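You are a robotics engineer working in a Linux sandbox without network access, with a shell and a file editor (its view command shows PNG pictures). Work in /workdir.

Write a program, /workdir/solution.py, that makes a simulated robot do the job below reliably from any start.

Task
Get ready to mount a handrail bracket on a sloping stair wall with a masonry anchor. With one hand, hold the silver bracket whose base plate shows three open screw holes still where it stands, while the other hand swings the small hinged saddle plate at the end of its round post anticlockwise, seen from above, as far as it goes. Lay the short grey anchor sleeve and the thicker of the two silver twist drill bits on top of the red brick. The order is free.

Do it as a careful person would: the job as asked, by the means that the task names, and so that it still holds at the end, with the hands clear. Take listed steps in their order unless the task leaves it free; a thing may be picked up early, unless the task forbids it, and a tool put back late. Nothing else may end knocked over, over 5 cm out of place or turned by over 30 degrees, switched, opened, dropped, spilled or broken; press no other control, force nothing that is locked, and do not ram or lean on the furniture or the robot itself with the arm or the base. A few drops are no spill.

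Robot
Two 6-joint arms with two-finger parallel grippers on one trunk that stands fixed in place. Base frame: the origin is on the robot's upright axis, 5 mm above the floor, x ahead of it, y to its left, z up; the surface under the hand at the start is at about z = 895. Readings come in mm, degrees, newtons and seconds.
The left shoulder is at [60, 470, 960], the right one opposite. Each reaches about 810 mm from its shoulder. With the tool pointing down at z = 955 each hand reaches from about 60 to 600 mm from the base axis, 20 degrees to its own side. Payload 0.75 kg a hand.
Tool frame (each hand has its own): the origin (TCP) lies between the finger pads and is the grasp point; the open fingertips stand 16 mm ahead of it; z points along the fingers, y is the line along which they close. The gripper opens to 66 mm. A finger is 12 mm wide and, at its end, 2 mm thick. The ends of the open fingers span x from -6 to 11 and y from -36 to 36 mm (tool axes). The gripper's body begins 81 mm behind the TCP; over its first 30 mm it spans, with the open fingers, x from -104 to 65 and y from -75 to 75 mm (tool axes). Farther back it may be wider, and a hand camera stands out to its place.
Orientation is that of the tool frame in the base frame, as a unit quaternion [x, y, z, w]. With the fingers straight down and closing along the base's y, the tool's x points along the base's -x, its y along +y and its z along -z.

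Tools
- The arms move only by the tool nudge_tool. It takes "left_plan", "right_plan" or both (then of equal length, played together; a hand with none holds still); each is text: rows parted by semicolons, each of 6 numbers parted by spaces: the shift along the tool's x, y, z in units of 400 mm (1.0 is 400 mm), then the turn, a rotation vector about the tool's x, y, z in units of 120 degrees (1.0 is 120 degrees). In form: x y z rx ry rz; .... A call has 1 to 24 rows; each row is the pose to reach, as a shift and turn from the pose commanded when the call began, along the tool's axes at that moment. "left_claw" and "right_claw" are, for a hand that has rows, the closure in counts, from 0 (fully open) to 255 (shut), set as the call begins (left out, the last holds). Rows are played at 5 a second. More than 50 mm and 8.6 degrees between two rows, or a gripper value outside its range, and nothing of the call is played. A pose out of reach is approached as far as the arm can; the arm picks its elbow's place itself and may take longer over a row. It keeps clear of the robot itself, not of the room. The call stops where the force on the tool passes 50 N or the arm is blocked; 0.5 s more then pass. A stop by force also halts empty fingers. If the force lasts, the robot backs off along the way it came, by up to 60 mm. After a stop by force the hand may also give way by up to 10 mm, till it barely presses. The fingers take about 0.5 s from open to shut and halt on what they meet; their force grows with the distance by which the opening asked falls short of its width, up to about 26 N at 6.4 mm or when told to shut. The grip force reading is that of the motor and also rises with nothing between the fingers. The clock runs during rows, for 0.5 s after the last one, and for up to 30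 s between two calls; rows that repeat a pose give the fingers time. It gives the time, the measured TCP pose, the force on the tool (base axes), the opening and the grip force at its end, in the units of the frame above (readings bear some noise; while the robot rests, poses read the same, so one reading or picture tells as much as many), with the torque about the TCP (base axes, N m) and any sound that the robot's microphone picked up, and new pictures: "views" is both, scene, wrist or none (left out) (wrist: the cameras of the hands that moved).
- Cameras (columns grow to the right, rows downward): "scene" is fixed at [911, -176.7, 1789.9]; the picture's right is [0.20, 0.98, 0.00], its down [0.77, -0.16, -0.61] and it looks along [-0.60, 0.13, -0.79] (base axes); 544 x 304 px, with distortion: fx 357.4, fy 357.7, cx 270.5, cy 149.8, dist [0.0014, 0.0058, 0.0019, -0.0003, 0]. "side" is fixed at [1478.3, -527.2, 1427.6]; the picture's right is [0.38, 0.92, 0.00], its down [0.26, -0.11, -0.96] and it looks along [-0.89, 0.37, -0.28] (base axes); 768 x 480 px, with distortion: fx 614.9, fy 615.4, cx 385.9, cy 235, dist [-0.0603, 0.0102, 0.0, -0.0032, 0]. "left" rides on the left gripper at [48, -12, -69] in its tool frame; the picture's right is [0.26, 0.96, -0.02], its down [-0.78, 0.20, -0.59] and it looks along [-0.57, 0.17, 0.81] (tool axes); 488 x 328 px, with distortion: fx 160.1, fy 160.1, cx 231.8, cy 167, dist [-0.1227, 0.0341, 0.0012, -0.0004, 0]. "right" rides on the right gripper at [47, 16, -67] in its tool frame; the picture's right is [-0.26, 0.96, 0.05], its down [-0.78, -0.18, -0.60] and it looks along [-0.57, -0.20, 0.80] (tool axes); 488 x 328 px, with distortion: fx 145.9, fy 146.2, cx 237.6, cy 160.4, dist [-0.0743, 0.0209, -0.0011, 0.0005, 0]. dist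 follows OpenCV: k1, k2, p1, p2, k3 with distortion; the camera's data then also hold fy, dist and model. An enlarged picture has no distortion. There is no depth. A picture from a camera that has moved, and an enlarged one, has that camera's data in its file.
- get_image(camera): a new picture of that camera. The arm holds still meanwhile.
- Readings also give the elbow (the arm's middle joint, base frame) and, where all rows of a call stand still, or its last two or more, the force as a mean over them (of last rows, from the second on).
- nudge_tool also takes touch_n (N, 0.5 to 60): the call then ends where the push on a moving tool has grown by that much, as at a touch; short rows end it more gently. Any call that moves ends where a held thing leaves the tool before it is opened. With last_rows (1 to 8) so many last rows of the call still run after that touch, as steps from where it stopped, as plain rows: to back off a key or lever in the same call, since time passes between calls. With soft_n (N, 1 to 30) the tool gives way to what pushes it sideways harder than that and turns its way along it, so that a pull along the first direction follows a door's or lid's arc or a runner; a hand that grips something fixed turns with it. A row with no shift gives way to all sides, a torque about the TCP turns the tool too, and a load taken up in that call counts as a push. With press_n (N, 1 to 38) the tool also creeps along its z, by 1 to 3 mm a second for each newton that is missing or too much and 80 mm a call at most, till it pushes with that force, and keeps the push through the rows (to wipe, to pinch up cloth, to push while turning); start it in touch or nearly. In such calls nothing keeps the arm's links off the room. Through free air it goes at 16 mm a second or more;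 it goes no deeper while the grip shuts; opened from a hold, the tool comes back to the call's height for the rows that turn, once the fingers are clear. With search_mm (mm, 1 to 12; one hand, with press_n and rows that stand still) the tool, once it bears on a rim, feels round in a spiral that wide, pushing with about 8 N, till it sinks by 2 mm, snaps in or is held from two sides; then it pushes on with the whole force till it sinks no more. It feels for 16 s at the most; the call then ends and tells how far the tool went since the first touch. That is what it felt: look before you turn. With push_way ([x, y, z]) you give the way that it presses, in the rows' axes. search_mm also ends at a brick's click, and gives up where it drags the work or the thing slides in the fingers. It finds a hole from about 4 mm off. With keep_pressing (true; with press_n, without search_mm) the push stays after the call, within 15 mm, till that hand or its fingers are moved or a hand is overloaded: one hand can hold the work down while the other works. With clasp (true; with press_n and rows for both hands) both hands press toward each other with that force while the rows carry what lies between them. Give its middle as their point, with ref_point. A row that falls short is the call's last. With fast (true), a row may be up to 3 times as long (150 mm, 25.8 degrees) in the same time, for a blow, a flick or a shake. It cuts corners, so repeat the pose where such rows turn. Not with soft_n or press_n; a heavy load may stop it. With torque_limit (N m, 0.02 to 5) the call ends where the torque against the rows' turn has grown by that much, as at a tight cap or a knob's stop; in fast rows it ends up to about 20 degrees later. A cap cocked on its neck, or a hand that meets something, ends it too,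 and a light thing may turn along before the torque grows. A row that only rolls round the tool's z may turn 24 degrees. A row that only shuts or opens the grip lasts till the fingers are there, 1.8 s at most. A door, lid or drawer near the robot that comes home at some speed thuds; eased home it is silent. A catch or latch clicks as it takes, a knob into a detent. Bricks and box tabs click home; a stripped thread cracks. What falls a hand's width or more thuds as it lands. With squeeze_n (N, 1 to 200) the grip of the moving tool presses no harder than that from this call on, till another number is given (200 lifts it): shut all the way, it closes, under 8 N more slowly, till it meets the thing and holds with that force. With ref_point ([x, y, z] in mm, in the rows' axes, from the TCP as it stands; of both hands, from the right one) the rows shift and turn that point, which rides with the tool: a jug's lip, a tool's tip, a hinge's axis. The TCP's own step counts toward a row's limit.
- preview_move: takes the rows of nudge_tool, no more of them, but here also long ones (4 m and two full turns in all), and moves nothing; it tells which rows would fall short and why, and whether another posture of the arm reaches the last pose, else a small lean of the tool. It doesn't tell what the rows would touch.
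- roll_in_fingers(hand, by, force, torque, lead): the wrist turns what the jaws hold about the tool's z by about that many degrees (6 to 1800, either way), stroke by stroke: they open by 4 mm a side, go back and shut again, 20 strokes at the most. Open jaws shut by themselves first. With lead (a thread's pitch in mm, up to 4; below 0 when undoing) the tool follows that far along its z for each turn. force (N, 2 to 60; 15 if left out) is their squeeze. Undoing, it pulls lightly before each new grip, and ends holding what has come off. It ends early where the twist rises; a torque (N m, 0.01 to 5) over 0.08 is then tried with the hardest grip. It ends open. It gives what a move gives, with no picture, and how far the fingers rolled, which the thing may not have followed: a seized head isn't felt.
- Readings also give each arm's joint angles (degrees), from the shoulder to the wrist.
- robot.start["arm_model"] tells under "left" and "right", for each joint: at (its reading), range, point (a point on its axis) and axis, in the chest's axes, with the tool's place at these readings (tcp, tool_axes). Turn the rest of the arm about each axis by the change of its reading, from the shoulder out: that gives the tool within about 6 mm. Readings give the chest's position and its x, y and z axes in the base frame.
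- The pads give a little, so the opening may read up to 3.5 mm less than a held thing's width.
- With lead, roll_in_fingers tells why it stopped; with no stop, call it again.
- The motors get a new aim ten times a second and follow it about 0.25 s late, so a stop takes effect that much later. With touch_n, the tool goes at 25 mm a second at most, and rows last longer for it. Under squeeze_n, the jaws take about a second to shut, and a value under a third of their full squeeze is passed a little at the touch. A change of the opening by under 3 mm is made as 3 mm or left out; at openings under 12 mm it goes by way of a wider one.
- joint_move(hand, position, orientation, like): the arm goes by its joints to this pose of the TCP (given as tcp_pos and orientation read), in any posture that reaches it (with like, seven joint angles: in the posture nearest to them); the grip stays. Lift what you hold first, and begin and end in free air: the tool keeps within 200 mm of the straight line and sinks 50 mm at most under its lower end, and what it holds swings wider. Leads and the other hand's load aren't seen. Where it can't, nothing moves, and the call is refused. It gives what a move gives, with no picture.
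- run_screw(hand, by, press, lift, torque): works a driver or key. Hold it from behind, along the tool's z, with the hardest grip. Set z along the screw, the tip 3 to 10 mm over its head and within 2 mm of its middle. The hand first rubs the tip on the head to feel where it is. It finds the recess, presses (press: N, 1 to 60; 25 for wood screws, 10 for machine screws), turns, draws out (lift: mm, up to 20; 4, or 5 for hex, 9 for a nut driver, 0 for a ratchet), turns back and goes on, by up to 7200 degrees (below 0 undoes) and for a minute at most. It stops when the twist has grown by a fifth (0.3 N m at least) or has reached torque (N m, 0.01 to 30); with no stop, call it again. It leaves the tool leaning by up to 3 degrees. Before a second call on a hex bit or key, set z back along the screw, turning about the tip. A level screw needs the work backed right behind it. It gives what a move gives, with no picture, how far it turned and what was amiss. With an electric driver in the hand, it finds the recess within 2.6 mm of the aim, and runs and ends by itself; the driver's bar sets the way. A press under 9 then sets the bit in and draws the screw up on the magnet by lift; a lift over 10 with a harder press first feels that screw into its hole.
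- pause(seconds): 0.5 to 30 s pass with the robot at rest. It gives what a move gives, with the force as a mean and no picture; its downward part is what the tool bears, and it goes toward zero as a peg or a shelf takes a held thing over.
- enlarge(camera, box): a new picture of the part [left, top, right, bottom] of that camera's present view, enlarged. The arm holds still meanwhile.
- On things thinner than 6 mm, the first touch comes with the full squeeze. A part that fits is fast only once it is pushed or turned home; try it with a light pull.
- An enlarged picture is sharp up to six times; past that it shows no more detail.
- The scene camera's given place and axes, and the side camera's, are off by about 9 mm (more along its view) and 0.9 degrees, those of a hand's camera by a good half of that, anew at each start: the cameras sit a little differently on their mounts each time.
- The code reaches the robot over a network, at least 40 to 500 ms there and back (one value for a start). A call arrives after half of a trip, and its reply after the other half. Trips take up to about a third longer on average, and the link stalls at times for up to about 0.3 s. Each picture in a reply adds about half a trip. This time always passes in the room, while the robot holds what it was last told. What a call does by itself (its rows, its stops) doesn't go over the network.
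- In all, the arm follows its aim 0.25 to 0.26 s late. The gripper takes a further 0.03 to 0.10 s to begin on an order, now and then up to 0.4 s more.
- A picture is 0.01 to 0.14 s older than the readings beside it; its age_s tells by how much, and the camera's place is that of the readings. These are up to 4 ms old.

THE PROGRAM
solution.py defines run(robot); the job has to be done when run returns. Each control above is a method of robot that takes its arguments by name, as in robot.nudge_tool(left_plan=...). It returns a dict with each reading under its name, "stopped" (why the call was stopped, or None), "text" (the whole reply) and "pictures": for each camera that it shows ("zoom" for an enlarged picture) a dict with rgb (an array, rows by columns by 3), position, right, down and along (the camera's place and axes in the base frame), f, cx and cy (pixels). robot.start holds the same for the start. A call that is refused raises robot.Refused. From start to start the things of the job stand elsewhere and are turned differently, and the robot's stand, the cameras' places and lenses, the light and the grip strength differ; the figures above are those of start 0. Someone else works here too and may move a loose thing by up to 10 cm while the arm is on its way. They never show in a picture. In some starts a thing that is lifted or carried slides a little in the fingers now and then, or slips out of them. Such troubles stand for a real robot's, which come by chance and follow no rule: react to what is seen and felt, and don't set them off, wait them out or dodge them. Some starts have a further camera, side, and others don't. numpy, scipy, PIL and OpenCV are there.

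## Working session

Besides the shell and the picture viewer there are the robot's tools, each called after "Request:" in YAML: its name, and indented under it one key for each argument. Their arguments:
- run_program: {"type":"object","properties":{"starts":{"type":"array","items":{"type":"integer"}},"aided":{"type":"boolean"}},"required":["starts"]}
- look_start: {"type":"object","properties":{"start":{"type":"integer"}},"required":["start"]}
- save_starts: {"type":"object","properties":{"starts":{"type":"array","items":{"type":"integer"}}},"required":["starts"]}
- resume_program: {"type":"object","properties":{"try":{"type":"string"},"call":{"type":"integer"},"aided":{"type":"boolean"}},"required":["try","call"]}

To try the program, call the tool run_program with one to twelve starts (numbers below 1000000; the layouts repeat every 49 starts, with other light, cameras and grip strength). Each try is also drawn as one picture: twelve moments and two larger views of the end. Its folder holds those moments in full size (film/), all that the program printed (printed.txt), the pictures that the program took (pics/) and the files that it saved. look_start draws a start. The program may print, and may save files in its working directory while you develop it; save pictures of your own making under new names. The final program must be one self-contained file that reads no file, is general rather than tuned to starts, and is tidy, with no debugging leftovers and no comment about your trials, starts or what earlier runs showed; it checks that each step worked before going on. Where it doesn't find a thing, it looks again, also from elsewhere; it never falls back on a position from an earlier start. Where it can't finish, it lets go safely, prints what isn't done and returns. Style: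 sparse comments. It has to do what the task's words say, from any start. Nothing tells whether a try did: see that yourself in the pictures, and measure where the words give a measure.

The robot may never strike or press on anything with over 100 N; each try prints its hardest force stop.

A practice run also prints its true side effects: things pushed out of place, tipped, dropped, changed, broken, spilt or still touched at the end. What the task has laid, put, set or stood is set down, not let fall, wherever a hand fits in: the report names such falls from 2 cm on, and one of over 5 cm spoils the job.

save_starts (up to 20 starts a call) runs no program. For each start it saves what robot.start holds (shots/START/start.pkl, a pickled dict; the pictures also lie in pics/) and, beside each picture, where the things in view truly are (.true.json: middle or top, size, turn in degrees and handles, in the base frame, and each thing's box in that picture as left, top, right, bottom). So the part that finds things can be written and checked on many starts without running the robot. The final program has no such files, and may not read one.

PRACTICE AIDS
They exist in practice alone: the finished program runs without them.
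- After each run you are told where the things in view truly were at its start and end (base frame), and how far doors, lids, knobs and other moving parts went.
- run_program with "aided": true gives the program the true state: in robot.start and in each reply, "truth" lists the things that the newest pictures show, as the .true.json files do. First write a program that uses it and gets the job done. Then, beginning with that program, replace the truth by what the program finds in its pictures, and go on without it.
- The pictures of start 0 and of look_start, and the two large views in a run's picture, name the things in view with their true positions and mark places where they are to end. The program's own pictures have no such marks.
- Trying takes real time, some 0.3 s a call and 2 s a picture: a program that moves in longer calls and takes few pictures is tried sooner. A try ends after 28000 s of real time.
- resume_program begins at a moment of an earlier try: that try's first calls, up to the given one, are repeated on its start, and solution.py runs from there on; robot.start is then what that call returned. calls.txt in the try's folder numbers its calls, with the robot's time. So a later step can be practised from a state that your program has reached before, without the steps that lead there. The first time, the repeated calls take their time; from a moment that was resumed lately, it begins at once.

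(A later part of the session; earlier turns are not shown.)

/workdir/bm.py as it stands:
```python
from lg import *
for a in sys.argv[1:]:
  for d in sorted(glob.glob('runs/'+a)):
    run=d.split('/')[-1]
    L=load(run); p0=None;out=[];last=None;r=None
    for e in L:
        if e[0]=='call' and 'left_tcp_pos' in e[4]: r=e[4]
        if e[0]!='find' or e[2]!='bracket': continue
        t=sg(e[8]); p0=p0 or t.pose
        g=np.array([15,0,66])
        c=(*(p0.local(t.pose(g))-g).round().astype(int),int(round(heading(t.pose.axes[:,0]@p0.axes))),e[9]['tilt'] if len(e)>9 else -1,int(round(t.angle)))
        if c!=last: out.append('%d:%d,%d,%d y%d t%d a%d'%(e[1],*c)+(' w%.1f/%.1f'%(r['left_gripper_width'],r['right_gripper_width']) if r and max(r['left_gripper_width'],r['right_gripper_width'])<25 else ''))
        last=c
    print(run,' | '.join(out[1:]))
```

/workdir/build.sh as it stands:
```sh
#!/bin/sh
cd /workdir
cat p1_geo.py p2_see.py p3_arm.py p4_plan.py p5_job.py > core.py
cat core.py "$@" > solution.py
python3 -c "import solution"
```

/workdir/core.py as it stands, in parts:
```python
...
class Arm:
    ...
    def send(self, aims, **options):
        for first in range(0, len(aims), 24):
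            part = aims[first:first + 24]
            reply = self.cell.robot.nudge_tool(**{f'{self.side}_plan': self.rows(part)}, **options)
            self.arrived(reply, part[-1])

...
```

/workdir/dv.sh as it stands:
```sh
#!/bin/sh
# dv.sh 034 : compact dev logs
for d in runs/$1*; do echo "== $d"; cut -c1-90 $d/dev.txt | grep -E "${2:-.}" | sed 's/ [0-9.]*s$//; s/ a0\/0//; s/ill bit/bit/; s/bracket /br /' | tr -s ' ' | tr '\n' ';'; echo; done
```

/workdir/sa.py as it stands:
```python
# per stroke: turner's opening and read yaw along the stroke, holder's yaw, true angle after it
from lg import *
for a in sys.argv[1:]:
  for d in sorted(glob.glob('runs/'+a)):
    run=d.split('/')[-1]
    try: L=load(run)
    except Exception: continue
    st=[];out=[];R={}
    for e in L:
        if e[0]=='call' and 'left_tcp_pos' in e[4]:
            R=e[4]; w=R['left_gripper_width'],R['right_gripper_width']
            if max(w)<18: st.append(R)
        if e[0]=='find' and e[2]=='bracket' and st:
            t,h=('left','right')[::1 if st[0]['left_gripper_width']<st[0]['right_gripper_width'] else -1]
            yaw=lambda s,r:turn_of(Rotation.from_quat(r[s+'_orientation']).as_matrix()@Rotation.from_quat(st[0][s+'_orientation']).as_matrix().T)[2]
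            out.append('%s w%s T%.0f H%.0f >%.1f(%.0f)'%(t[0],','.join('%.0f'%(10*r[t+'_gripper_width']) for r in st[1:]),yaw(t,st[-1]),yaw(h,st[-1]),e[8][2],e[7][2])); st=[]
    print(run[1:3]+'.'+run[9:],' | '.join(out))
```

```bash
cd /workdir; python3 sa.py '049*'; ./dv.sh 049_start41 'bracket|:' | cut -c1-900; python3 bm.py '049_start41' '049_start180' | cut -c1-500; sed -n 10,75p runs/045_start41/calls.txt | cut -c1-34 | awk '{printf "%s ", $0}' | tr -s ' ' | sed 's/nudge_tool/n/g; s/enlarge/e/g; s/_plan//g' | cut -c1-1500
```

```text
49.180 r w23,20,20,20 T27 H0 >40.0(40)
49.41 r w20,0,0 T20 H0 >9.4(9) | r w20,23,27,31,43,47 T48 H0 >40.0(39)
49.89 r w23,23,23,26,26 T42 H0 >40.0(41)
== runs/049_start41
TB 3: the right arm finds no way to < travel<park<withdraw<clear_awa; 9 br s0.67 d[ 0 -2 2] y-1 a1/-0; 13 br s0.71 d[ 4 -5 3] y-0 a0/-0; 15 br s0.78 d[ 3 -4 4] y0 a1/-0; 18 br s0.77 d[ 3 -3 3] y-0 a0/-0; 24 br s0.76 d[ 3 -3 3] y0 a0/-0; 29 br s0.70 d[-2 5 9] y-3; 33 br s0.70 d[-4 4 9] y-3; 36 br s0.68 d[-4 4 8] y-3 a1/0; 39 br s0.68 d[-4 4 8] y-3 a1/0;TB 44: a move fell short: stopped in < arrived<send<turn_join<go; 47 br s0.74 d[-2 4 9] y-3 a9/9; 51 br s0.70 d[-3 5 11] y-3 a10/9; 54 br s0.72 d[-3 5 11] y-3 a10/9; 70 br s0.61 d[ 2 -5 0] y-3 a39/40; 78 br s0.76 d[ 2 -3 3] y1 a39/40; 85 br s0.72 d[-1 -1 3] y-0 a40/40;
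049_start41 29:0,1,0 y0 t0 a0 | 47:0,1,-2 y0 t2 a9 | 70:0,1,0 y1 t1 a40 | 78:0,2,0 y0 t0 a40
049_start180 27:1,-1,0 y0 t0 a0 | 49:1,-1,0 y0 t0 a40
10 23.8 s n 11 24.7 s n 12 26.1 s n 13 26.4 s e 14 29.6 s n 15 29.7 s e 16 31.6 s n 17 31.8 s e 18 33.4 s n 19 33.5 s e 20 35.4 s n 21 36.2 s n 22 40.7 s n 23 42.3 s n 24 42.5 s e 25 44.1 s n 26 45.6 s n 27 45.7 s e 28 47.2 s n 29 48.5 s n 30 49.3 s n 31 49.5 s e 32 51.1 s n 33 52.0 s n 34 52.1 s e 35 53.3 s n 36 54.1 s n 37 55.4 s n 38 57.6 s n 39 59.0 s n 40 60.1 s n 41 60.2 s e 42 61.7 s n 43 63.6 s n 44 63.7 s e 45 65.0 s n 46 65.9 s n 47 66.7 s n 48 67.6 s n 49 68.4 s n 50 68.6 s e 51 69.8 s n 52 70.7 s n 53 71.5 s n 54 72.4 s n 55 73.2 s n 56 74.5 s n 57 76.2 s n 58 78.2 s n 59 80.3 s n 60 82.2 s n 61 83.7 s n 62 85.2 s n 63 86.7 s n 64 88.2 s n 65 89.4 s n 66 89.6 s e 67 91.3 s n 68 92.1 s n 69 93.0 s n 70 93.8 s n 71 95.5 s n 72 97.2 s n 73 101.0 s n 74 102.3 s n 75 103.1 s n 
```

```bash
cd /workdir && ./build.sh dev.py
```

```text
(no output)
```

Request:
run_program:
  starts: [245,246,247,248,249,250,251,252,253,254,255,256]
  aided: true

```text
start 245: the program ran to its end; ended at 396 s after 309 calls; force stops 0; side effects: none; picture: runs/050_start245/film.png
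truly, at the start (base frame, mm): bare handrail bracket middle [303.0, 136.0, 932.0], turned 172.0 degrees; bracket saddle middle [294.0, 70.0, 961.0], turned to -0.0 degrees (shut -40.0, open 40.0); lead anchor middle [445.0, 239.0, 899.0], turned -114.0 degrees; brick middle [610.0, 236.0, 927.0], turned 102.0 degrees; thick masonry bit middle [475.0, 213.0, 899.0], turned -30.0 degrees; drill speed slider middle [451.0, -412.0, 1138.0], slid to 0.0 (shut 0.0, open 12.0); hammer drill middle [458.0, -409.0, 1035.0], turned 116.0 degrees; drill direction switch middle [471.0, -402.0, 1075.0], slid to -0.0 (shut -5.0, open 5.0); drill trigger middle [488.0, -394.0, 1057.0], slid to -0.0 (shut 0.0, open 8.0); drill mode collar middle [509.0, -384.0, 1105.0], turned to 45.0 degrees (shut 0.0, open 90.0); drill chuck middle [539.0, -369.0, 1105.0], turned to 0.0 degrees (shut 0.0, open 150.0); safety goggles middle [426.0, -609.0, 931.0], turned 107.0 degrees; battery pack middle [478.0, -399.0, 919.0], turned 116.0 degrees; pointed pan-head screw middle [439.0, 284.0, 899.0], turned 27.0 degrees; pack release button middle [530.0, -373.0, 914.0], turned to -0.0 degrees (shut 0.0, open 12.0); machine screw middle [526.0, 57.0, 898.0], turned 85.0 degrees
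truly, at the end (base frame, mm): bare handrail bracket middle [304.0, 136.0, 932.0], turned 173.0 degrees; bracket saddle middle [299.0, 71.0, 961.0], turned to 40.0 degrees (shut -40.0, open 40.0); lead anchor middle [604.0, 205.0, 965.0], turned -138.0 degrees; brick middle [610.0, 236.0, 927.0], turned 102.0 degrees; thick masonry bit middle [599.0, 275.0, 964.0], turned -138.0 degrees; drill speed slider middle [451.0, -412.0, 1138.0], slid to 0.0 (shut 0.0, open 12.0); hammer drill middle [458.0, -409.0, 1035.0], turned 116.0 degrees; drill direction switch middle [471.0, -402.0, 1075.0], slid to -0.0 (shut -5.0, open 5.0); drill mode collar middle [509.0, -384.0, 1105.0], turned to 45.0 degrees (shut 0.0, open 90.0); drill trigger middle [488.0, -394.0, 1057.0], slid to -0.0 (shut 0.0, open 8.0); drill chuck middle [539.0, -369.0, 1105.0], turned to 0.0 degrees (shut 0.0, open 150.0); pointed pan-head screw middle [439.0, 284.0, 899.0], turned 27.0 degrees; battery pack middle [478.0, -399.0, 919.0], turned 116.0 degrees; pack release button middle [530.0, -373.0, 914.0], turned to -0.0 degrees (shut 0.0, open 12.0); safety goggles middle [426.0, -609.0, 931.0], turned 107.0 degrees; thin masonry bit middle [530.0, -190.0, 897.0], turned -61.0 degrees
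truly, parts that move: bracket saddle turns from -40 (shut) to 40 (open) degrees: -0 at the start, -0 to 40 on the way, 40 at the end; drill speed slider slides from 0 (shut) to 12 (open) mm: 0 at the start, 0 to 0 on the way, 0 at the end; drill direction switch slides from -5 (shut) to 5 (open) mm: -0 at the start, -0 to -0 on the way, -0 at the end; drill trigger slides from 0 (shut) to 8 (open) mm: -0 at the start, -0 to -0 on the way, -0 at the end; drill mode collar turns from 0 (shut) to 90 (open) degrees: 45 at the start, 45 to 45 on the way, 45 at the end; drill chuck turns from 0 (shut) to 150 (open) degrees: 0 at the start, 0 to 0 on the way, 0 at the end; pack release button turns from 0 (shut) to 12 (open) degrees: -0 at the start, -0 to -0 on the way, -0 at the end

start 246: the program ran to its end; ended at 273 s after 255 calls; force stops 0; side effects: none; picture: runs/050_start246/film.png
truly, at the start (base frame, mm): bare handrail bracket middle [362.0, 46.0, 929.0], turned -144.0 degrees; bracket saddle middle [401.0, -8.0, 958.0], turned to 0.0 degrees (shut -40.0, open 40.0); lead anchor middle [461.0, 152.0, 896.0], turned -115.0 degrees; brick middle [612.0, 119.0, 924.0], turned 87.0 degrees; thick masonry bit middle [490.0, 127.0, 896.0], turned -31.0 degrees; pointed pan-head screw middle [454.0, 198.0, 896.0], turned 27.0 degrees; machine screw middle [533.0, -54.0, 896.0], turned 66.0 degrees; machine screw middle [540.0, -30.0, 896.0], turned 84.0 degrees; concrete screw middle [535.0, -157.0, 896.0], turned -70.0 degrees; concrete screw middle [536.0, -166.0, 896.0], turned -65.0 degrees; concrete screw middle [536.0, -175.0, 896.0], turned -61.0 degrees; thin masonry bit middle [541.0, -277.0, 894.0], turned -62.0 degrees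; bracket cover plate middle [646.0, -146.0, 895.0], turned 8.0 degrees
truly, at the end (base frame, mm): bare handrail bracket middle [362.0, 46.0, 929.0], turned -144.0 degrees; bracket saddle middle [403.0, -5.0, 958.0], turned to 40.0 degrees (shut -40.0, open 40.0); lead anchor middle [598.0, 105.0, 962.0], turned -153.0 degrees; brick middle [609.0, 115.0, 924.0], turned 87.0 degrees; thick masonry bit middle [615.0, 159.0, 961.0], turned 27.0 degrees; drill speed slider middle [451.0, -486.0, 1135.0], slid to 0.0 (shut 0.0, open 12.0); hammer drill middle [458.0, -488.0, 1032.0], turned 80.0 degrees; drill trigger middle [491.0, -494.0, 1054.0], slid to -0.0 (shut 0.0, open 8.0); drill mode collar middle [515.0, -498.0, 1102.0], turned to 45.0 degrees (shut 0.0, open 90.0); drill chuck middle [547.0, -504.0, 1102.0], turned to 0.0 degrees (shut 0.0, open 150.0); pointed pan-head screw middle [451.0, 197.0, 896.0], turned 38.0 degrees; battery pack middle [480.0, -492.0, 917.0], turned 80.0 degrees; blow-out pump middle [352.0, 600.0, 913.0], turned -176.0 degrees; thin masonry bit middle [541.0, -277.0, 894.0], turned -62.0 degrees
truly, parts that move: bracket saddle turns from -40 (shut) to 40 (open) degrees: 0 at the start, 0 to 40 on the way, 40 at the end; drill speed slider slides from 0 (shut) to 12 (open) mm: 0 at the start, 0 to 0 on the way, 0 at the end; drill trigger slides from 0 (shut) to 8 (open) mm: -0 at the start, -0 to -0 on the way, -0 at the end; drill mode collar turns from 0 (shut) to 90 (open) degrees: 45 at the start, 45 to 45 on the way, 45 at the end; drill chuck turns from 0 (shut) to 150 (open) degrees: 0 at the start, 0 to 0 on the way, 0 at the end

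start 247: the program ran to its end; ended at 262 s after 277 calls; force stops 0; side effects: none; picture: runs/050_start247/film.png
truly, at the start (base frame, mm): bare handrail bracket middle [299.0, 107.0, 939.0], turned 160.0 degrees; bracket saddle middle [277.0, 45.0, 968.0], turned to -0.0 degrees (shut -40.0, open 40.0); lead anchor middle [467.0, 244.0, 907.0], turned -118.0 degrees; brick middle [615.0, 229.0, 935.0], turned 91.0 degrees; thick masonry bit middle [495.0, 217.0, 906.0], turned -34.0 degrees; drill speed slider middle [449.0, -406.0, 1145.0], slid to 0.0 (shut 0.0, open 12.0); hammer drill middle [454.0, -400.0, 1043.0], turned 146.0 degrees; drill direction switch middle [462.0, -387.0, 1083.0], slid to -0.0 (shut -5.0, open 5.0); drill trigger middle [472.0, -372.0, 1065.0], slid to -0.0 (shut 0.0, open 8.0); drill mode collar middle [485.0, -352.0, 1112.0], turned to 45.0 degrees (shut 0.0, open 90.0); drill chuck middle [504.0, -324.0, 1112.0], turned to 0.0 degrees (shut 0.0, open 150.0); safety goggles middle [397.0, -601.0, 936.0], turned 104.0 degrees; battery pack middle [466.0, -381.0, 927.0], turned 146.0 degrees; pointed pan-head screw middle [463.0, 290.0, 907.0], turned 24.0 degrees; pack release button middle [499.0, -332.0, 922.0], turned to -0.0 degrees (shut 0.0, open 12.0); covered handrail bracket middle [632.0, -580.0, 939.0], turned -161.0 degrees
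truly, at the end (base frame, mm): bare handrail bracket middle [301.0, 108.0, 939.0], turned 161.0 degrees; bracket saddle middle [283.0, 45.0, 968.0], turned to 40.0 degrees (shut -40.0, open 40.0); lead anchor middle [612.0, 186.0, 972.0], turned -103.0 degrees; brick middle [615.0, 228.0, 935.0], turned 91.0 degrees; thick masonry bit middle [616.0, 260.0, 971.0], turned -61.0 degrees; drill speed slider middle [449.0, -406.0, 1145.0], slid to 0.0 (shut 0.0, open 12.0); hammer drill middle [454.0, -400.0, 1043.0], turned 146.0 degrees; drill direction switch middle [462.0, -387.0, 1083.0], slid to -0.0 (shut -5.0, open 5.0); drill mode collar middle [485.0, -352.0, 1112.0], turned to 45.0 degrees (shut 0.0, open 90.0); drill trigger middle [472.0, -372.0, 1065.0], slid to -0.0 (shut 0.0, open 8.0); drill chuck middle [504.0, -324.0, 1112.0], turned to 0.0 degrees (shut 0.0, open 150.0); battery pack middle [466.0, -381.0, 927.0], turned 146.0 degrees; pointed pan-head screw middle [463.0, 290.0, 907.0], turned 24.0 degrees; pack release button middle [499.0, -332.0, 922.0], turned to -0.0 degrees (shut 0.0, open 12.0); safety goggles middle [397.0, -601.0, 936.0], turned 104.0 degrees; thin masonry bit middle [525.0, -189.0, 905.0], turned -65.0 degrees
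truly, parts that move: bracket saddle turns from -40 (shut) to 40 (open) degrees: -0 at the start, -0 to 40 on the way, 40 at the end; drill speed slider slides from 0 (shut) to 12 (open) mm: 0 at the start, 0 to 0 on the way, 0 at the end; drill direction switch slides from -5 (shut) to 5 (open) mm: -0 at the start, -0 to -0 on the way, -0 at the end; drill trigger slides from 0 (shut) to 8 (open) mm: -0 at the start, -0 to -0 on the way, -0 at the end; drill mode collar turns from 0 (shut) to 90 (open) degrees: 45 at the start, 45 to 45 on the way, 45 at the end; drill chuck turns from 0 (shut) to 150 (open) degrees: 0 at the start, 0 to 0 on the way, 0 at the end; pack release button turns from 0 (shut) to 12 (open) degrees: -0 at the start, -0 to -0 on the way, -0 at the end

start 248: the program ran to its end; ended at 342 s after 258 calls; force stops 0; side effects: none; picture: runs/050_start248/film.png
truly, at the start (base frame, mm): bare handrail bracket middle [413.0, 80.0, 943.0], turned -149.0 degrees; bracket saddle middle [448.0, 23.0, 972.0], turned to -0.0 degrees (shut -40.0, open 40.0); lead anchor middle [498.0, 195.0, 911.0], turned -118.0 degrees; brick middle [631.0, 176.0, 939.0], turned 102.0 degrees; thick masonry bit middle [526.0, 168.0, 910.0], turned -34.0 degrees; pointed pan-head screw middle [494.0, 241.0, 911.0], turned 24.0 degrees; concrete screw middle [556.0, -117.0, 911.0], turned -73.0 degrees; concrete screw middle [557.0, -126.0, 911.0], turned -68.0 degrees; concrete screw middle [555.0, -135.0, 911.0], turned -64.0 degrees; machine screw middle [559.0, -14.0, 910.0], turned 63.0 degrees; machine screw middle [567.0, 9.0, 910.0], turned 81.0 degrees; drill chuck middle [522.0, -355.0, 1116.0], turned to 0.0 degrees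 (shut 0.0, open 150.0); thin masonry bit middle [556.0, -237.0, 909.0], turned -65.0 degrees; hammer drill middle [478.0, -434.0, 1047.0], turned 151.0 degrees
truly, at the end (base frame, mm): bare handrail bracket middle [414.0, 79.0, 943.0], turned -150.0 degrees; bracket saddle middle [450.0, 24.0, 972.0], turned to 40.0 degrees (shut -40.0, open 40.0); lead anchor middle [627.0, 162.0, 976.0], turned -126.0 degrees; brick middle [631.0, 176.0, 939.0], turned 102.0 degrees; thick masonry bit middle [632.0, 209.0, 975.0], turned -123.0 degrees; drill mode collar middle [506.0, -384.0, 1116.0], turned to 45.0 degrees (shut 0.0, open 90.0); hammer drill middle [478.0, -434.0, 1047.0], turned 151.0 degrees; drill chuck middle [522.0, -355.0, 1116.0], turned to 0.0 degrees (shut 0.0, open 150.0); battery pack middle [489.0, -415.0, 931.0], turned 151.0 degrees; pointed pan-head screw middle [494.0, 241.0, 911.0], turned 24.0 degrees; thin masonry bit middle [556.0, -237.0, 909.0], turned -65.0 degrees
truly, parts that move: bracket saddle turns from -40 (shut) to 40 (open) degrees: -0 at the start, -0 to 40 on the way, 40 at the end; drill chuck turns from 0 (shut) to 150 (open) degrees: 0 at the start, 0 to 0 on the way, 0 at the end; pack release button turns from 0 (shut) to 12 (open) degrees: -0 at the start, -0 to -0 on the way, -0 at the end; drill mode collar turns from 0 (shut) to 90 (open) degrees: 45 at the start, 45 to 45 on the way, 45 at the end

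start 249: the program ran to its end; ended at 272 s after 251 calls; force stops 0; side effects: none; picture: runs/050_start249/film.png
truly, at the start (base frame, mm): bare handrail bracket middle [341.0, 94.0, 946.0], turned -165.0 degrees; bracket saddle middle [358.0, 30.0, 975.0], turned to -0.0 degrees (shut -40.0, open 40.0); lead anchor middle [481.0, 186.0, 913.0], turned -111.0 degrees; brick middle [622.0, 185.0, 941.0], turned 114.0 degrees; thick masonry bit middle [512.0, 162.0, 913.0], turned -27.0 degrees; drill speed slider middle [511.0, -455.0, 1152.0], slid to 0.0 (shut 0.0, open 12.0); hammer drill middle [519.0, -454.0, 1049.0], turned 97.0 degrees; drill trigger middle [552.0, -450.0, 1071.0], slid to -0.0 (shut 0.0, open 8.0); drill mode collar middle [576.0, -447.0, 1119.0], turned to 45.0 degrees (shut 0.0, open 90.0); pointed pan-head screw middle [472.0, 231.0, 913.0], turned 30.0 degrees; drill chuck middle [608.0, -443.0, 1119.0], turned to 0.0 degrees (shut 0.0, open 150.0); battery pack middle [541.0, -452.0, 934.0], turned 97.0 degrees; safety goggles middle [510.0, -662.0, 945.0], turned 111.0 degrees; pack release button middle [599.0, -444.0, 928.0], turned to -0.0 degrees (shut 0.0, open 12.0); machine screw middle [572.0, 9.0, 913.0], turned 88.0 degrees; machine screw middle [566.0, -15.0, 913.0], turned 70.0 degrees
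truly, at the end (base frame, mm): bare handrail bracket middle [343.0, 91.0, 946.0], turned -165.0 degrees; bracket saddle middle [363.0, 29.0, 975.0], turned to 40.0 degrees (shut -40.0, open 40.0); lead anchor middle [627.0, 174.0, 979.0], turned -109.0 degrees; brick middle [622.0, 185.0, 941.0], turned 114.0 degrees; thick masonry bit middle [606.0, 224.0, 978.0], turned -111.0 degrees; drill speed slider middle [511.0, -455.0, 1152.0], slid to 0.0 (shut 0.0, open 12.0); hammer drill middle [519.0, -454.0, 1049.0], turned 97.0 degrees; drill trigger middle [552.0, -450.0, 1071.0], slid to -0.0 (shut 0.0, open 8.0); drill mode collar middle [576.0, -447.0, 1119.0], turned to 45.0 degrees (shut 0.0, open 90.0); drill chuck middle [608.0, -443.0, 1119.0], turned to 0.0 degrees (shut 0.0, open 150.0); pointed pan-head screw middle [472.0, 231.0, 913.0], turned 31.0 degrees; battery pack middle [541.0, -452.0, 934.0], turned 97.0 degrees
truly, parts that move: bracket saddle turns from -40 (shut) to 40 (open) degrees: -0 at the start, -0 to 40 on the way, 40 at the end; drill speed slider slides from 0 (shut) to 12 (open) mm: 0 at the start, 0 to 0 on the way, 0 at the end; drill trigger slides from 0 (shut) to 8 (open) mm: -0 at the start, -0 to -0 on the way, -0 at the end; drill mode collar turns from 0 (shut) to 90 (open) degrees: 45 at the start, 45 to 45 on the way, 45 at the end; drill chuck turns from 0 (shut) to 150 (open) degrees: 0 at the start, 0 to 0 on the way, 0 at the end; pack release button turns from 0 (shut) to 12 (open) degrees: -0 at the start, -0 to -0 on the way, -0 at the end

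start 250: the program ran to its end; ended at 294 s after 291 calls; force stops 0; side effects: none; picture: runs/050_start250/film.png
truly, at the start (base frame, mm): bare handrail bracket middle [336.0, 14.0, 939.0], turned 141.0 degrees; bracket saddle middle [294.0, -37.0, 968.0], turned to -0.0 degrees (shut -40.0, open 40.0); lead anchor middle [438.0, 175.0, 907.0], turned -111.0 degrees; brick middle [583.0, 189.0, 935.0], turned -76.0 degrees; thick masonry bit middle [468.0, 152.0, 906.0], turned -27.0 degrees; pointed pan-head screw middle [429.0, 220.0, 907.0], turned 30.0 degrees; machine screw middle [522.0, -26.0, 906.0], turned 69.0 degrees; concrete screw middle [530.0, -128.0, 907.0], turned -66.0 degrees; machine screw middle [528.0, -2.0, 906.0], turned 88.0 degrees; concrete screw middle [532.0, -137.0, 907.0], turned -62.0 degrees; concrete screw middle [532.0, -147.0, 907.0], turned -58.0 degrees; thin masonry bit middle [543.0, -248.0, 905.0], turned -58.0 degrees; drill chuck middle [541.0, -386.0, 1112.0], turned to 0.0 degrees (shut 0.0, open 150.0); bracket cover plate middle [640.0, -112.0, 906.0], turned 11.0 degrees; drill mode collar middle [524.0, -415.0, 1112.0], turned to 45.0 degrees (shut 0.0, open 90.0); drill trigger middle [512.0, -435.0, 1065.0], slid to -0.0 (shut 0.0, open 8.0)
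truly, at the end (base frame, mm): bare handrail bracket middle [339.0, 18.0, 939.0], turned 141.0 degrees; bracket saddle middle [300.0, -34.0, 968.0], turned to 40.0 degrees (shut -40.0, open 40.0); lead anchor middle [592.0, 161.0, 972.0], turned -91.0 degrees; brick middle [583.0, 189.0, 935.0], turned -76.0 degrees; thick masonry bit middle [576.0, 219.0, 971.0], turned -121.0 degrees; drill speed slider middle [491.0, -471.0, 1146.0], slid to 0.0 (shut 0.0, open 12.0); drill mode collar middle [524.0, -415.0, 1112.0], turned to 45.0 degrees (shut 0.0, open 90.0); hammer drill middle [495.0, -464.0, 1043.0], turned 149.0 degrees; drill chuck middle [541.0, -386.0, 1112.0], turned to 0.0 degrees (shut 0.0, open 150.0); drill trigger middle [512.0, -435.0, 1065.0], slid to -0.0 (shut 0.0, open 8.0); pointed pan-head screw middle [429.0, 221.0, 907.0], turned 30.0 degrees; battery pack middle [506.0, -445.0, 927.0], turned 149.0 degrees; pack release button middle [536.0, -394.0, 922.0], turned to -0.0 degrees (shut 0.0, open 12.0); thin masonry bit middle [543.0, -248.0, 905.0], turned -58.0 degrees; blow-out pump middle [303.0, 616.0, 923.0], turned -173.0 degrees
truly, parts that move: bracket saddle turns from -40 (shut) to 40 (open) degrees: -0 at the start, -0 to 40 on the way, 40 at the end; drill chuck turns from 0 (shut) to 150 (open) degrees: 0 at the start, 0 to 0 on the way, 0 at the end; drill mode collar turns from 0 (shut) to 90 (open) degrees: 45 at the start, 45 to 45 on the way, 45 at the end; drill trigger slides from 0 (shut) to 8 (open) mm: -0 at the start, -0 to -0 on the way, -0 at the end; drill speed slider slides from 0 (shut) to 12 (open) mm: 0 at the start, 0 to 0 on the way, 0 at the end; drill direction switch slides from -5 (shut) to 5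 (open) mm: -0 at the start, -0 to -0 on the way, -0 at the end; pack release button turns from 0 (shut) to 12 (open) degrees: -0 at the start, -0 to -0 on the way, -0 at the end

start 251: the program ran to its end; ended at 572 s after 369 calls; force stops 0; side effects: none; picture: runs/050_start251/film.png
truly, at the start (base frame, mm): bare handrail bracket middle [354.0, -124.0, 931.0], turned 170.0 degrees; bracket saddle middle [343.0, -190.0, 960.0], turned to 0.0 degrees (shut -40.0, open 40.0); lead anchor middle [487.0, -32.0, 898.0], turned -121.0 degrees; brick middle [628.0, -57.0, 926.0], turned 100.0 degrees; thick masonry bit middle [514.0, -60.0, 898.0], turned -36.0 degrees; pointed pan-head screw middle [486.0, 14.0, 898.0], turned 21.0 degrees; machine screw middle [539.0, -244.0, 897.0], turned 60.0 degrees; machine screw middle [548.0, -221.0, 897.0], turned 79.0 degrees; concrete screw middle [531.0, -347.0, 898.0], turned -75.0 degrees; concrete screw middle [531.0, -356.0, 898.0], turned -71.0 degrees; concrete screw middle [529.0, -365.0, 898.0], turned -67.0 degrees; thin masonry bit middle [525.0, -467.0, 896.0], turned -67.0 degrees; bracket cover plate middle [642.0, -348.0, 897.0], turned 2.0 degrees
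truly, at the end (base frame, mm): bare handrail bracket middle [356.0, -124.0, 931.0], turned 170.0 degrees; bracket saddle middle [348.0, -188.0, 960.0], turned to 40.0 degrees (shut -40.0, open 40.0); lead anchor middle [613.0, -18.0, 963.0], turned -108.0 degrees; brick middle [629.0, -57.0, 926.0], turned 100.0 degrees; thick masonry bit middle [646.0, -93.0, 963.0], turned -33.0 degrees; blow-out pump middle [423.0, 424.0, 914.0], turned 178.0 degrees; hammer drill middle [432.0, -676.0, 1034.0], turned 82.0 degrees; concrete screw middle [531.0, -347.0, 898.0], turned -75.0 degrees; concrete screw middle [529.0, -365.0, 898.0], turned -67.0 degrees; concrete screw middle [531.0, -356.0, 898.0], turned -71.0 degrees; machine screw middle [539.0, -244.0, 897.0], turned 60.0 degrees; thin masonry bit middle [525.0, -467.0, 896.0], turned -67.0 degrees; drill trigger middle [465.0, -680.0, 1056.0], slid to -0.0 (shut 0.0, open 8.0); drill mode collar middle [489.0, -683.0, 1104.0], turned to 45.0 degrees (shut 0.0, open 90.0); machine screw middle [548.0, -221.0, 897.0], turned 79.0 degrees
truly, parts that move: bracket saddle turns from -40 (shut) to 40 (open) degrees: 0 at the start, -0.1 to 40 on the way, 40 at the end; drill speed slider slides from 0 (shut) to 12 (open) mm: 0 at the start, 0 to 0 on the way, 0 at the end; drill trigger slides from 0 (shut) to 8 (open) mm: -0 at the start, -0 to -0 on the way, -0 at the end; drill mode collar turns from 0 (shut) to 90 (open) degrees: 45 at the start, 45 to 45 on the way, 45 at the end; pump plunger slides from 0 (shut) to 90 (open) mm: -0 at the start, -0 to -0 on the way, -0 at the end; drill chuck turns from 0 (shut) to 150 (open) degrees: 0 at the start, 0 to 0 on the way, 0 at the end
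bracket: the bracket is nowhere in sight

start 252: the program ran to its end; ended at 407 s after 311 calls; force stops 0; side effects: none; picture: runs/050_start252/film.png
truly, at the start (base frame, mm): bare handrail bracket middle [368.0, 96.0, 945.0], turned 148.0 degrees; bracket saddle middle [333.0, 40.0, 974.0], turned to -0.0 degrees (shut -40.0, open 40.0); lead anchor middle [517.0, 235.0, 913.0], turned -113.0 degrees; brick middle [669.0, 219.0, 941.0], turned 94.0 degrees; thick masonry bit middle [547.0, 210.0, 912.0], turned -29.0 degrees; drill speed slider middle [536.0, -402.0, 1151.0], slid to 0.0 (shut 0.0, open 12.0); hammer drill middle [543.0, -398.0, 1049.0], turned 121.0 degrees; drill direction switch middle [556.0, -391.0, 1088.0], slid to -0.0 (shut -5.0, open 5.0); drill trigger middle [572.0, -381.0, 1070.0], slid to -0.0 (shut 0.0, open 8.0); drill mode collar middle [592.0, -369.0, 1118.0], turned to 45.0 degrees (shut 0.0, open 90.0); pointed pan-head screw middle [509.0, 280.0, 912.0], turned 29.0 degrees; drill chuck middle [620.0, -352.0, 1118.0], turned to 0.0 degrees (shut 0.0, open 150.0); battery pack middle [562.0, -387.0, 933.0], turned 121.0 degrees; safety goggles middle [524.0, -613.0, 944.0], turned 109.0 degrees; pack release button middle [612.0, -357.0, 928.0], turned to -0.0 degrees (shut 0.0, open 12.0); machine screw middle [603.0, 56.0, 912.0], turned 87.0 degrees
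truly, at the end (base frame, mm): bare handrail bracket middle [369.0, 98.0, 945.0], turned 147.0 degrees; bracket saddle middle [337.0, 41.0, 974.0], turned to 40.0 degrees (shut -40.0, open 40.0); lead anchor middle [663.0, 197.0, 978.0], turned -150.0 degrees; brick middle [668.0, 218.0, 941.0], turned 94.0 degrees; thick masonry bit middle [667.0, 254.0, 977.0], turned -147.0 degrees; drill speed slider middle [536.0, -402.0, 1151.0], slid to 0.0 (shut 0.0, open 12.0); hammer drill middle [543.0, -398.0, 1049.0], turned 121.0 degrees; drill direction switch middle [556.0, -391.0, 1088.0], slid to -0.0 (shut -5.0, open 5.0); drill trigger middle [572.0, -381.0, 1070.0], slid to -0.0 (shut 0.0, open 8.0); drill mode collar middle [592.0, -369.0, 1118.0], turned to 45.0 degrees (shut 0.0, open 90.0); drill chuck middle [620.0, -352.0, 1118.0], turned to 0.0 degrees (shut 0.0, open 150.0); pointed pan-head screw middle [509.0, 280.0, 912.0], turned 29.0 degrees; battery pack middle [562.0, -387.0, 933.0], turned 121.0 degrees
truly, parts that move: bracket saddle turns from -40 (shut) to 40 (open) degrees: -0 at the start, -0.1 to 40 on the way, 40 at the end; drill speed slider slides from 0 (shut) to 12 (open) mm: 0 at the start, 0 to 0 on the way, 0 at the end; drill direction switch slides from -5 (shut) to 5 (open) mm: -0 at the start, -0 to -0 on the way, -0 at the end; drill trigger slides from 0 (shut) to 8 (open) mm: -0 at the start, -0 to -0 on the way, -0 at the end; drill mode collar turns from 0 (shut) to 90 (open) degrees: 45 at the start, 45 to 45 on the way, 45 at the end; drill chuck turns from 0 (shut) to 150 (open) degrees: 0 at the start, 0 to 0 on the way, 0 at the end; pack release button turns from 0 (shut) to 12 (open) degrees: -0 at the start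, -0 to -0 on the way, -0 at the end

start 253: the program ran to its end; ended at 309 s after 266 calls; force stops 0; side effects: none; picture: runs/050_start253/film.png
truly, at the start (base frame, mm): bare handrail bracket middle [317.0, 37.0, 934.0], turned -177.0 degrees; bracket saddle middle [321.0, -30.0, 963.0], turned to -0.0 degrees (shut -40.0, open 40.0); lead anchor middle [446.0, 202.0, 902.0], turned -111.0 degrees; brick middle [595.0, 211.0, 930.0], turned 101.0 degrees; thick masonry bit middle [477.0, 179.0, 901.0], turned -27.0 degrees; drill speed slider middle [506.0, -439.0, 1141.0], slid to 0.0 (shut 0.0, open 12.0); hammer drill middle [513.0, -435.0, 1038.0], turned 123.0 degrees; drill direction switch middle [525.0, -427.0, 1078.0], slid to -0.0 (shut -5.0, open 5.0); drill trigger middle [541.0, -417.0, 1060.0], slid to -0.0 (shut 0.0, open 8.0); drill mode collar middle [561.0, -404.0, 1107.0], turned to 45.0 degrees (shut 0.0, open 90.0); pointed pan-head screw middle [436.0, 248.0, 902.0], turned 31.0 degrees; drill chuck middle [589.0, -386.0, 1107.0], turned to 0.0 degrees (shut 0.0, open 150.0); battery pack middle [532.0, -423.0, 922.0], turned 123.0 degrees; safety goggles middle [478.0, -645.0, 930.0], turned 111.0 degrees; pack release button middle [581.0, -391.0, 917.0], turned to -0.0 degrees (shut 0.0, open 12.0); machine screw middle [537.0, 26.0, 901.0], turned 88.0 degrees
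truly, at the end (base frame, mm): bare handrail bracket middle [317.0, 37.0, 934.0], turned -176.0 degrees; bracket saddle middle [325.0, -28.0, 963.0], turned to 40.0 degrees (shut -40.0, open 40.0); lead anchor middle [594.0, 179.0, 967.0], turned -124.0 degrees; brick middle [595.0, 211.0, 930.0], turned 101.0 degrees; thick masonry bit middle [589.0, 239.0, 966.0], turned -50.0 degrees; drill speed slider middle [506.0, -439.0, 1141.0], slid to 0.0 (shut 0.0, open 12.0); hammer drill middle [513.0, -435.0, 1038.0], turned 123.0 degrees; drill direction switch middle [525.0, -427.0, 1078.0], slid to -0.0 (shut -5.0, open 5.0); drill mode collar middle [561.0, -404.0, 1107.0], turned to 45.0 degrees (shut 0.0, open 90.0); drill trigger middle [541.0, -417.0, 1060.0], slid to -0.0 (shut 0.0, open 8.0); drill chuck middle [589.0, -386.0, 1107.0], turned to 0.0 degrees (shut 0.0, open 150.0); pointed pan-head screw middle [436.0, 248.0, 902.0], turned 31.0 degrees; battery pack middle [532.0, -423.0, 922.0], turned 123.0 degrees; pack release button middle [581.0, -391.0, 917.0], turned to -0.0 degrees (shut 0.0, open 12.0)
truly, parts that move: bracket saddle turns from -40 (shut) to 40 (open) degrees: -0 at the start, -0.4 to 40 on the way, 40 at the end; drill speed slider slides from 0 (shut) to 12 (open) mm: 0 at the start, 0 to 0 on the way, 0 at the end; drill direction switch slides from -5 (shut) to 5 (open) mm: -0 at the start, -0 to -0 on the way, -0 at the end; drill trigger slides from 0 (shut) to 8 (open) mm: -0 at the start, -0 to -0 on the way, -0 at the end; drill mode collar turns from 0 (shut) to 90 (open) degrees: 45 at the start, 45 to 45 on the way, 45 at the end; drill chuck turns from 0 (shut) to 150 (open) degrees: 0 at the start, 0 to 0 on the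 way, 0 at the end; pack release button turns from 0 (shut) to 12 (open) degrees: -0 at the start, -0 to -0 on the way, -0 at the end

start 254: the program ran to its end; ended at 387 s after 325 calls; force stops 0; side effects: none; picture: runs/050_start254/film.png
truly, at the start (base frame, mm): bare handrail bracket middle [458.0, 111.0, 941.0], turned 120.0 degrees; bracket saddle middle [401.0, 77.0, 970.0], turned to 0.0 degrees (shut -40.0, open 40.0); lead anchor middle [570.0, 209.0, 909.0], turned -122.0 degrees; brick middle [703.0, 161.0, 937.0], turned -94.0 degrees; thick masonry bit middle [596.0, 180.0, 908.0], turned -38.0 degrees; drill speed slider middle [482.0, -434.0, 1147.0], slid to 0.0 (shut 0.0, open 12.0); hammer drill middle [489.0, -432.0, 1045.0], turned 106.0 degrees; drill direction switch middle [504.0, -428.0, 1084.0], slid to -0.0 (shut -5.0, open 5.0); drill trigger middle [522.0, -423.0, 1066.0], slid to -0.0 (shut 0.0, open 8.0); drill mode collar middle [545.0, -417.0, 1114.0], turned to 45.0 degrees (shut 0.0, open 90.0); drill chuck middle [576.0, -408.0, 1114.0], turned to 0.0 degrees (shut 0.0, open 150.0); battery pack middle [511.0, -426.0, 929.0], turned 106.0 degrees; safety goggles middle [437.0, -629.0, 938.0], turned 100.0 degrees; pack release button middle [567.0, -410.0, 924.0], turned to -0.0 degrees (shut 0.0, open 12.0); pointed pan-head screw middle [570.0, 255.0, 908.0], turned 19.0 degrees
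truly, at the end (base frame, mm): bare handrail bracket middle [459.0, 110.0, 941.0], turned 121.0 degrees; bracket saddle middle [405.0, 74.0, 970.0], turned to 40.0 degrees (shut -40.0, open 40.0); lead anchor middle [709.0, 143.0, 974.0], turned -96.0 degrees; brick middle [704.0, 160.0, 937.0], turned -95.0 degrees; thick masonry bit middle [711.0, 188.0, 973.0], turned -125.0 degrees; drill speed slider middle [482.0, -434.0, 1147.0], slid to 0.0 (shut 0.0, open 12.0); hammer drill middle [489.0, -432.0, 1045.0], turned 106.0 degrees; drill direction switch middle [504.0, -428.0, 1084.0], slid to -0.0 (shut -5.0, open 5.0); drill trigger middle [522.0, -423.0, 1066.0], slid to -0.0 (shut 0.0, open 8.0); drill mode collar middle [545.0, -417.0, 1114.0], turned to 45.0 degrees (shut 0.0, open 90.0); drill chuck middle [576.0, -408.0, 1114.0], turned to 0.0 degrees (shut 0.0, open 150.0); battery pack middle [511.0, -426.0, 929.0], turned 106.0 degrees; pack release button middle [567.0, -410.0, 924.0], turned to -0.0 degrees (shut 0.0, open 12.0)
truly, parts that move: bracket saddle turns from -40 (shut) to 40 (open) degrees: 0 at the start, 0 to 40 on the way, 40 at the end; drill speed slider slides from 0 (shut) to 12 (open) mm: 0 at the start, 0 to 0 on the way, 0 at the end; drill direction switch slides from -5 (shut) to 5 (open) mm: -0 at the start, -0 to -0 on the way, -0 at the end; drill trigger slides from 0 (shut) to 8 (open) mm: -0 at the start, -0 to -0 on the way, -0 at the end; drill mode collar turns from 0 (shut) to 90 (open) degrees: 45 at the start, 45 to 45 on the way, 45 at the end; drill chuck turns from 0 (shut) to 150 (open) degrees: 0 at the start, 0 to 0 on the way, 0 at the end; pack release button turns from 0 (shut) to 12 (open) degrees: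 -0 at the start, -0 to -0 on the way, -0 at the end

start 255: the program ran to its end; ended at 383 s after 329 calls; force stops 0; side effects: none; picture: runs/050_start255/film.png
truly, at the start (base frame, mm): bare handrail bracket middle [373.0, 11.0, 930.0], turned -176.0 degrees; bracket saddle middle [377.0, -55.0, 959.0], turned to -0.0 degrees (shut -40.0, open 40.0); lead anchor middle [447.0, 118.0, 898.0], turned -118.0 degrees; brick middle [595.0, 106.0, 926.0], turned 99.0 degrees; thick masonry bit middle [475.0, 91.0, 897.0], turned -34.0 degrees; pointed pan-head screw middle [444.0, 164.0, 897.0], turned 23.0 degrees; machine screw middle [508.0, -91.0, 897.0], turned 63.0 degrees; machine screw middle [516.0, -68.0, 897.0], turned 81.0 degrees; concrete screw middle [504.0, -194.0, 898.0], turned -73.0 degrees; concrete screw middle [505.0, -203.0, 898.0], turned -69.0 degrees; concrete screw middle [503.0, -212.0, 898.0], turned -64.0 degrees; thin masonry bit middle [503.0, -315.0, 896.0], turned -65.0 degrees; bracket cover plate middle [615.0, -190.0, 897.0], turned 5.0 degrees; drill speed slider middle [420.0, -507.0, 1136.0], slid to 0.0 (shut 0.0, open 12.0); hammer drill middle [425.0, -511.0, 1034.0], turned 52.0 degrees
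truly, at the end (base frame, mm): bare handrail bracket middle [373.0, 11.0, 930.0], turned -174.0 degrees; bracket saddle middle [383.0, -53.0, 959.0], turned to 40.0 degrees (shut -40.0, open 40.0); lead anchor middle [611.0, 72.0, 963.0], turned -97.0 degrees; brick middle [597.0, 105.0, 926.0], turned 99.0 degrees; thick masonry bit middle [597.0, 139.0, 962.0], turned -126.0 degrees; drill speed slider middle [420.0, -507.0, 1136.0], slid to 0.0 (shut 0.0, open 12.0); hammer drill middle [425.0, -511.0, 1034.0], turned 52.0 degrees; drill trigger middle [452.0, -532.0, 1056.0], slid to -0.0 (shut 0.0, open 8.0); drill mode collar middle [470.0, -547.0, 1103.0], turned to 45.0 degrees (shut 0.0, open 90.0); drill chuck middle [496.0, -567.0, 1103.0], turned to 0.0 degrees (shut 0.0, open 150.0); battery pack middle [443.0, -525.0, 918.0], turned 52.0 degrees; thin masonry bit middle [503.0, -315.0, 896.0], turned -65.0 degrees; pointed pan-head screw middle [446.0, 169.0, 897.0], turned 27.0 degrees; concrete screw middle [503.0, -212.0, 898.0], turned -64.0 degrees; blow-out pump middle [364.0, 571.0, 914.0], turned -179.0 degrees; concrete screw middle [505.0, -203.0, 898.0], turned -69.0 degrees
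truly, parts that move: bracket saddle turns from -40 (shut) to 40 (open) degrees: -0 at the start, -0 to 40 on the way, 40 at the end; drill speed slider slides from 0 (shut) to 12 (open) mm: 0 at the start, 0 to 0 on the way, 0 at the end; drill trigger slides from 0 (shut) to 8 (open) mm: -0 at the start, -0 to -0 on the way, -0 at the end; drill mode collar turns from 0 (shut) to 90 (open) degrees: 45 at the start, 45 to 45 on the way, 45 at the end; drill chuck turns from 0 (shut) to 150 (open) degrees: 0 at the start, 0 to 0 on the way, 0 at the end; drill direction switch slides from -5 (shut) to 5 (open) mm: -0 at the start, -0 to -0 on the way, -0 at the end

start 256: the program ran to its end; ended at 383 s after 299 calls; force stops 0; side effects: none; picture: runs/050_start256/film.png
truly, at the start (base frame, mm): bare handrail bracket middle [379.0, 182.0, 937.0], turned -117.0 degrees; bracket saddle middle [438.0, 152.0, 966.0], turned to 0.0 degrees (shut -40.0, open 40.0); lead anchor middle [527.0, 300.0, 905.0], turned -115.0 degrees; brick middle [674.0, 281.0, 933.0], turned 102.0 degrees; thick masonry bit middle [556.0, 274.0, 904.0], turned -31.0 degrees; drill speed slider middle [521.0, -364.0, 1144.0], slid to 0.0 (shut 0.0, open 12.0); hammer drill middle [526.0, -358.0, 1041.0], turned 140.0 degrees; drill direction switch middle [535.0, -347.0, 1081.0], slid to -0.0 (shut -5.0, open 5.0); drill trigger middle [547.0, -332.0, 1063.0], slid to -0.0 (shut 0.0, open 8.0); drill mode collar middle [562.0, -314.0, 1110.0], turned to 45.0 degrees (shut 0.0, open 90.0); pointed pan-head screw middle [521.0, 345.0, 905.0], turned 26.0 degrees; safety goggles middle [493.0, -548.0, 938.0], turned 106.0 degrees; drill chuck middle [583.0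, -289.0, 1110.0], turned to 0.0 degrees (shut 0.0, open 150.0); battery pack middle [540.0, -341.0, 925.0], turned 140.0 degrees; pack release button middle [578.0, -296.0, 920.0], turned to -0.0 degrees (shut 0.0, open 12.0); machine screw middle [605.0, 117.0, 904.0], turned 84.0 degrees
truly, at the end (base frame, mm): bare handrail bracket middle [376.0, 184.0, 937.0], turned -115.0 degrees; bracket saddle middle [437.0, 159.0, 966.0], turned to 38.1 degrees (shut -40.0, open 40.0); lead anchor middle [670.0, 272.0, 970.0], turned -142.0 degrees; brick middle [671.0, 281.0, 933.0], turned 101.0 degrees; thick masonry bit middle [663.0, 326.0, 969.0], turned -139.0 degrees; drill speed slider middle [521.0, -364.0, 1144.0], slid to 0.0 (shut 0.0, open 12.0); hammer drill middle [526.0, -358.0, 1041.0], turned 140.0 degrees; drill direction switch middle [535.0, -347.0, 1081.0], slid to -0.0 (shut -5.0, open 5.0); drill mode collar middle [562.0, -314.0, 1110.0], turned to 45.0 degrees (shut 0.0, open 90.0); drill trigger middle [547.0, -332.0, 1063.0], slid to -0.0 (shut 0.0, open 8.0); drill chuck middle [583.0, -289.0, 1110.0], turned to 0.0 degrees (shut 0.0, open 150.0); battery pack middle [540.0, -341.0, 925.0], turned 140.0 degrees; pointed pan-head screw middle [521.0, 345.0, 905.0], turned 26.0 degrees; safety goggles middle [493.0, -548.0, 938.0], turned 106.0 degrees; pack release button middle [578.0, -296.0, 920.0], turned to -0.0 degrees (shut 0.0, open 12.0)
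truly, parts that move: bracket saddle turns from -40 (shut) to 40 (open) degrees: 0 at the start, 0 to 38.1 on the way, 38.1 at the end; drill speed slider slides from 0 (shut) to 12 (open) mm: 0 at the start, 0 to 0 on the way, 0 at the end; drill direction switch slides from -5 (shut) to 5 (open) mm: -0 at the start, -0 to -0 on the way, -0 at the end; drill trigger slides from 0 (shut) to 8 (open) mm: -0 at the start, -0 to -0 on the way, -0 at the end; drill mode collar turns from 0 (shut) to 90 (open) degrees: 45 at the start, 45 to 45 on the way, 45 at the end; drill chuck turns from 0 (shut) to 150 (open) degrees: 0 at the start, 0 to 0 on the way, 0 at the end; pack release button turns from 0 (shut) to 12 (open) degrees: -0 at the start, -0 to -0 on the way, -0 at the end
```

```bash
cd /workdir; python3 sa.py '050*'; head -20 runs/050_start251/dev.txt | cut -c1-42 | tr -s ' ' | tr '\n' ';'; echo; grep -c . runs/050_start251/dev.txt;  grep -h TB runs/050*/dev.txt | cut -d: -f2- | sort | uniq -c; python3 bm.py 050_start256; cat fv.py
```

```text
50.245 r w22,26,26,26,26,41 T57 H1 >40.0(40)
50.246 r w23,23,29 T28 H1 >40.0(41)
50.247 r w20,20,20,18,22,34 T53 H1 >40.0(38)
50.248 r w41,41,42,43 T35 H0 >33.6(33) | r w29,30,41 T28 H1 >40.0(40)
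50.249 r w26,26,26,30,30,44 T57 H1 >40.0(39)
50.250 r w18,18,18,18,18,16 T53 H1 >40.0(41)
50.251 r w20,20,20,20,26,29 T48 H0 >40.0(39)
50.252 r w19,19,19,19,29,31 T49 H0 >40.0(40)
50.253 r w20,20,20,20,24,37 T53 H1 >40.0(39)
50.254 r w16,16,16,16,18 T41 H1 >40.0(40)
50.255 r w22,19,19,22,27,30 T49 H0 >40.0(39)
50.256 l w62,62,62,62 T35 H0 >33.4(34) | l w38,49,51 T23 H0 >38.1(39)
 5 brick s0.93 d[-20 -1 2] y-1 a0/0 ; 9 bracket s0.52 d[-35 -3 1] y-2 a-3/0; 13 bracket s0.39 d[ 364 -487 1] y-75 a; 14 bracket s0.17 d[-81 481 1] y-176 a-3; 17 bracket s0.39 d[-13 -22 -3] y-0 a40/0; 20 bracket s0.30 d[295 -27 7] y-61 a0/0; 23 bracket s0.24 d[ 38 520 2] y-175 a-1; 26 bracket s0.50 d[ 13 -18 -10] y-3 a0/0 ; 31 bracket s0.26 d[380 312 2] y-165 a-1; 35 bracket s0.31 d[335 44 1] y-164 a-4; 39 bracket s0.26 d[-90 455 3] y-153 a-1; 42 bracket s0.27 d[ 64 -522 5] y-92 a; 46 bracket s0.35 d[ 75 561 -1] y-172 a-5; 49 bracket s0.25 d[ 333 -301 2] y7 a4/;TB 49: the bracket is nowhere in sigh < su;bracket: the bracket is nowhere in sight; 51 brick s0.93 d[-20 -1 2] y-1 a0/0 ; 55 bracket s0.52 d[-33 0 1] y-1 a1/0 ; 59 bracket s0.64 d[-2 -6 4] y1 a-2/0 1.0; 62 bracket s0.75 d[ 0 -4 5] y1 a-0/0 0.3;
51
      1  the bracket is nowhere in sigh < survey<swing_sad<attempt<work
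050_start256 50:0,2,0 y0 t0 a0 | 73:0,2,0 y1 t0 a33 | 89:-3,2,0 y2 t1 a38 | 98:-3,2,0 y2 t0 a38
# fv.py cols scale run:call,... : fits drawn on crops
from lg import *
ims=[];lab=[]
for a in sys.argv[3:]:
    r,cs=a.split(':'); n,s=r.split('.'); L=load('%03d_start%s'%(int(n),s)); want=[int(c) for c in cs.split(',')]
    for e in finds(L):
        if e[1] in want:
            v=view_of(e[3]); sh=SH[e[2]]; g=sg(e[7]); u=v.project(g.pose(sh.outline(g.pose.local(v.eye),g.angle)[0])); c=(u.min(0)+u.max(0))/2; h=np.ptp(u,axis=0).max()*0.7; k=170/h
            im=cv2.warpAffine(np.clip(v.rgb[...,::-1],0,255).astype(np.uint8),np.array([[k,0,170-k*c[0]],[0,k,170-k*c[1]]]),(340,340),flags=cv2.INTER_CUBIC)
            for p in v.project(g.pose(sh.shown_outline(v,g)[0])): cv2.circle(im,tuple(int(round(x)) for x in (p-c)*k+170),1,(0,255,0),-1)
            ims.append(im); lab.append('%s:%d %.2f'%(r,e[1],g.score))
montage(ims,int(sys.argv[1]),'v/a.png',float(sys.argv[2]),lab)
```

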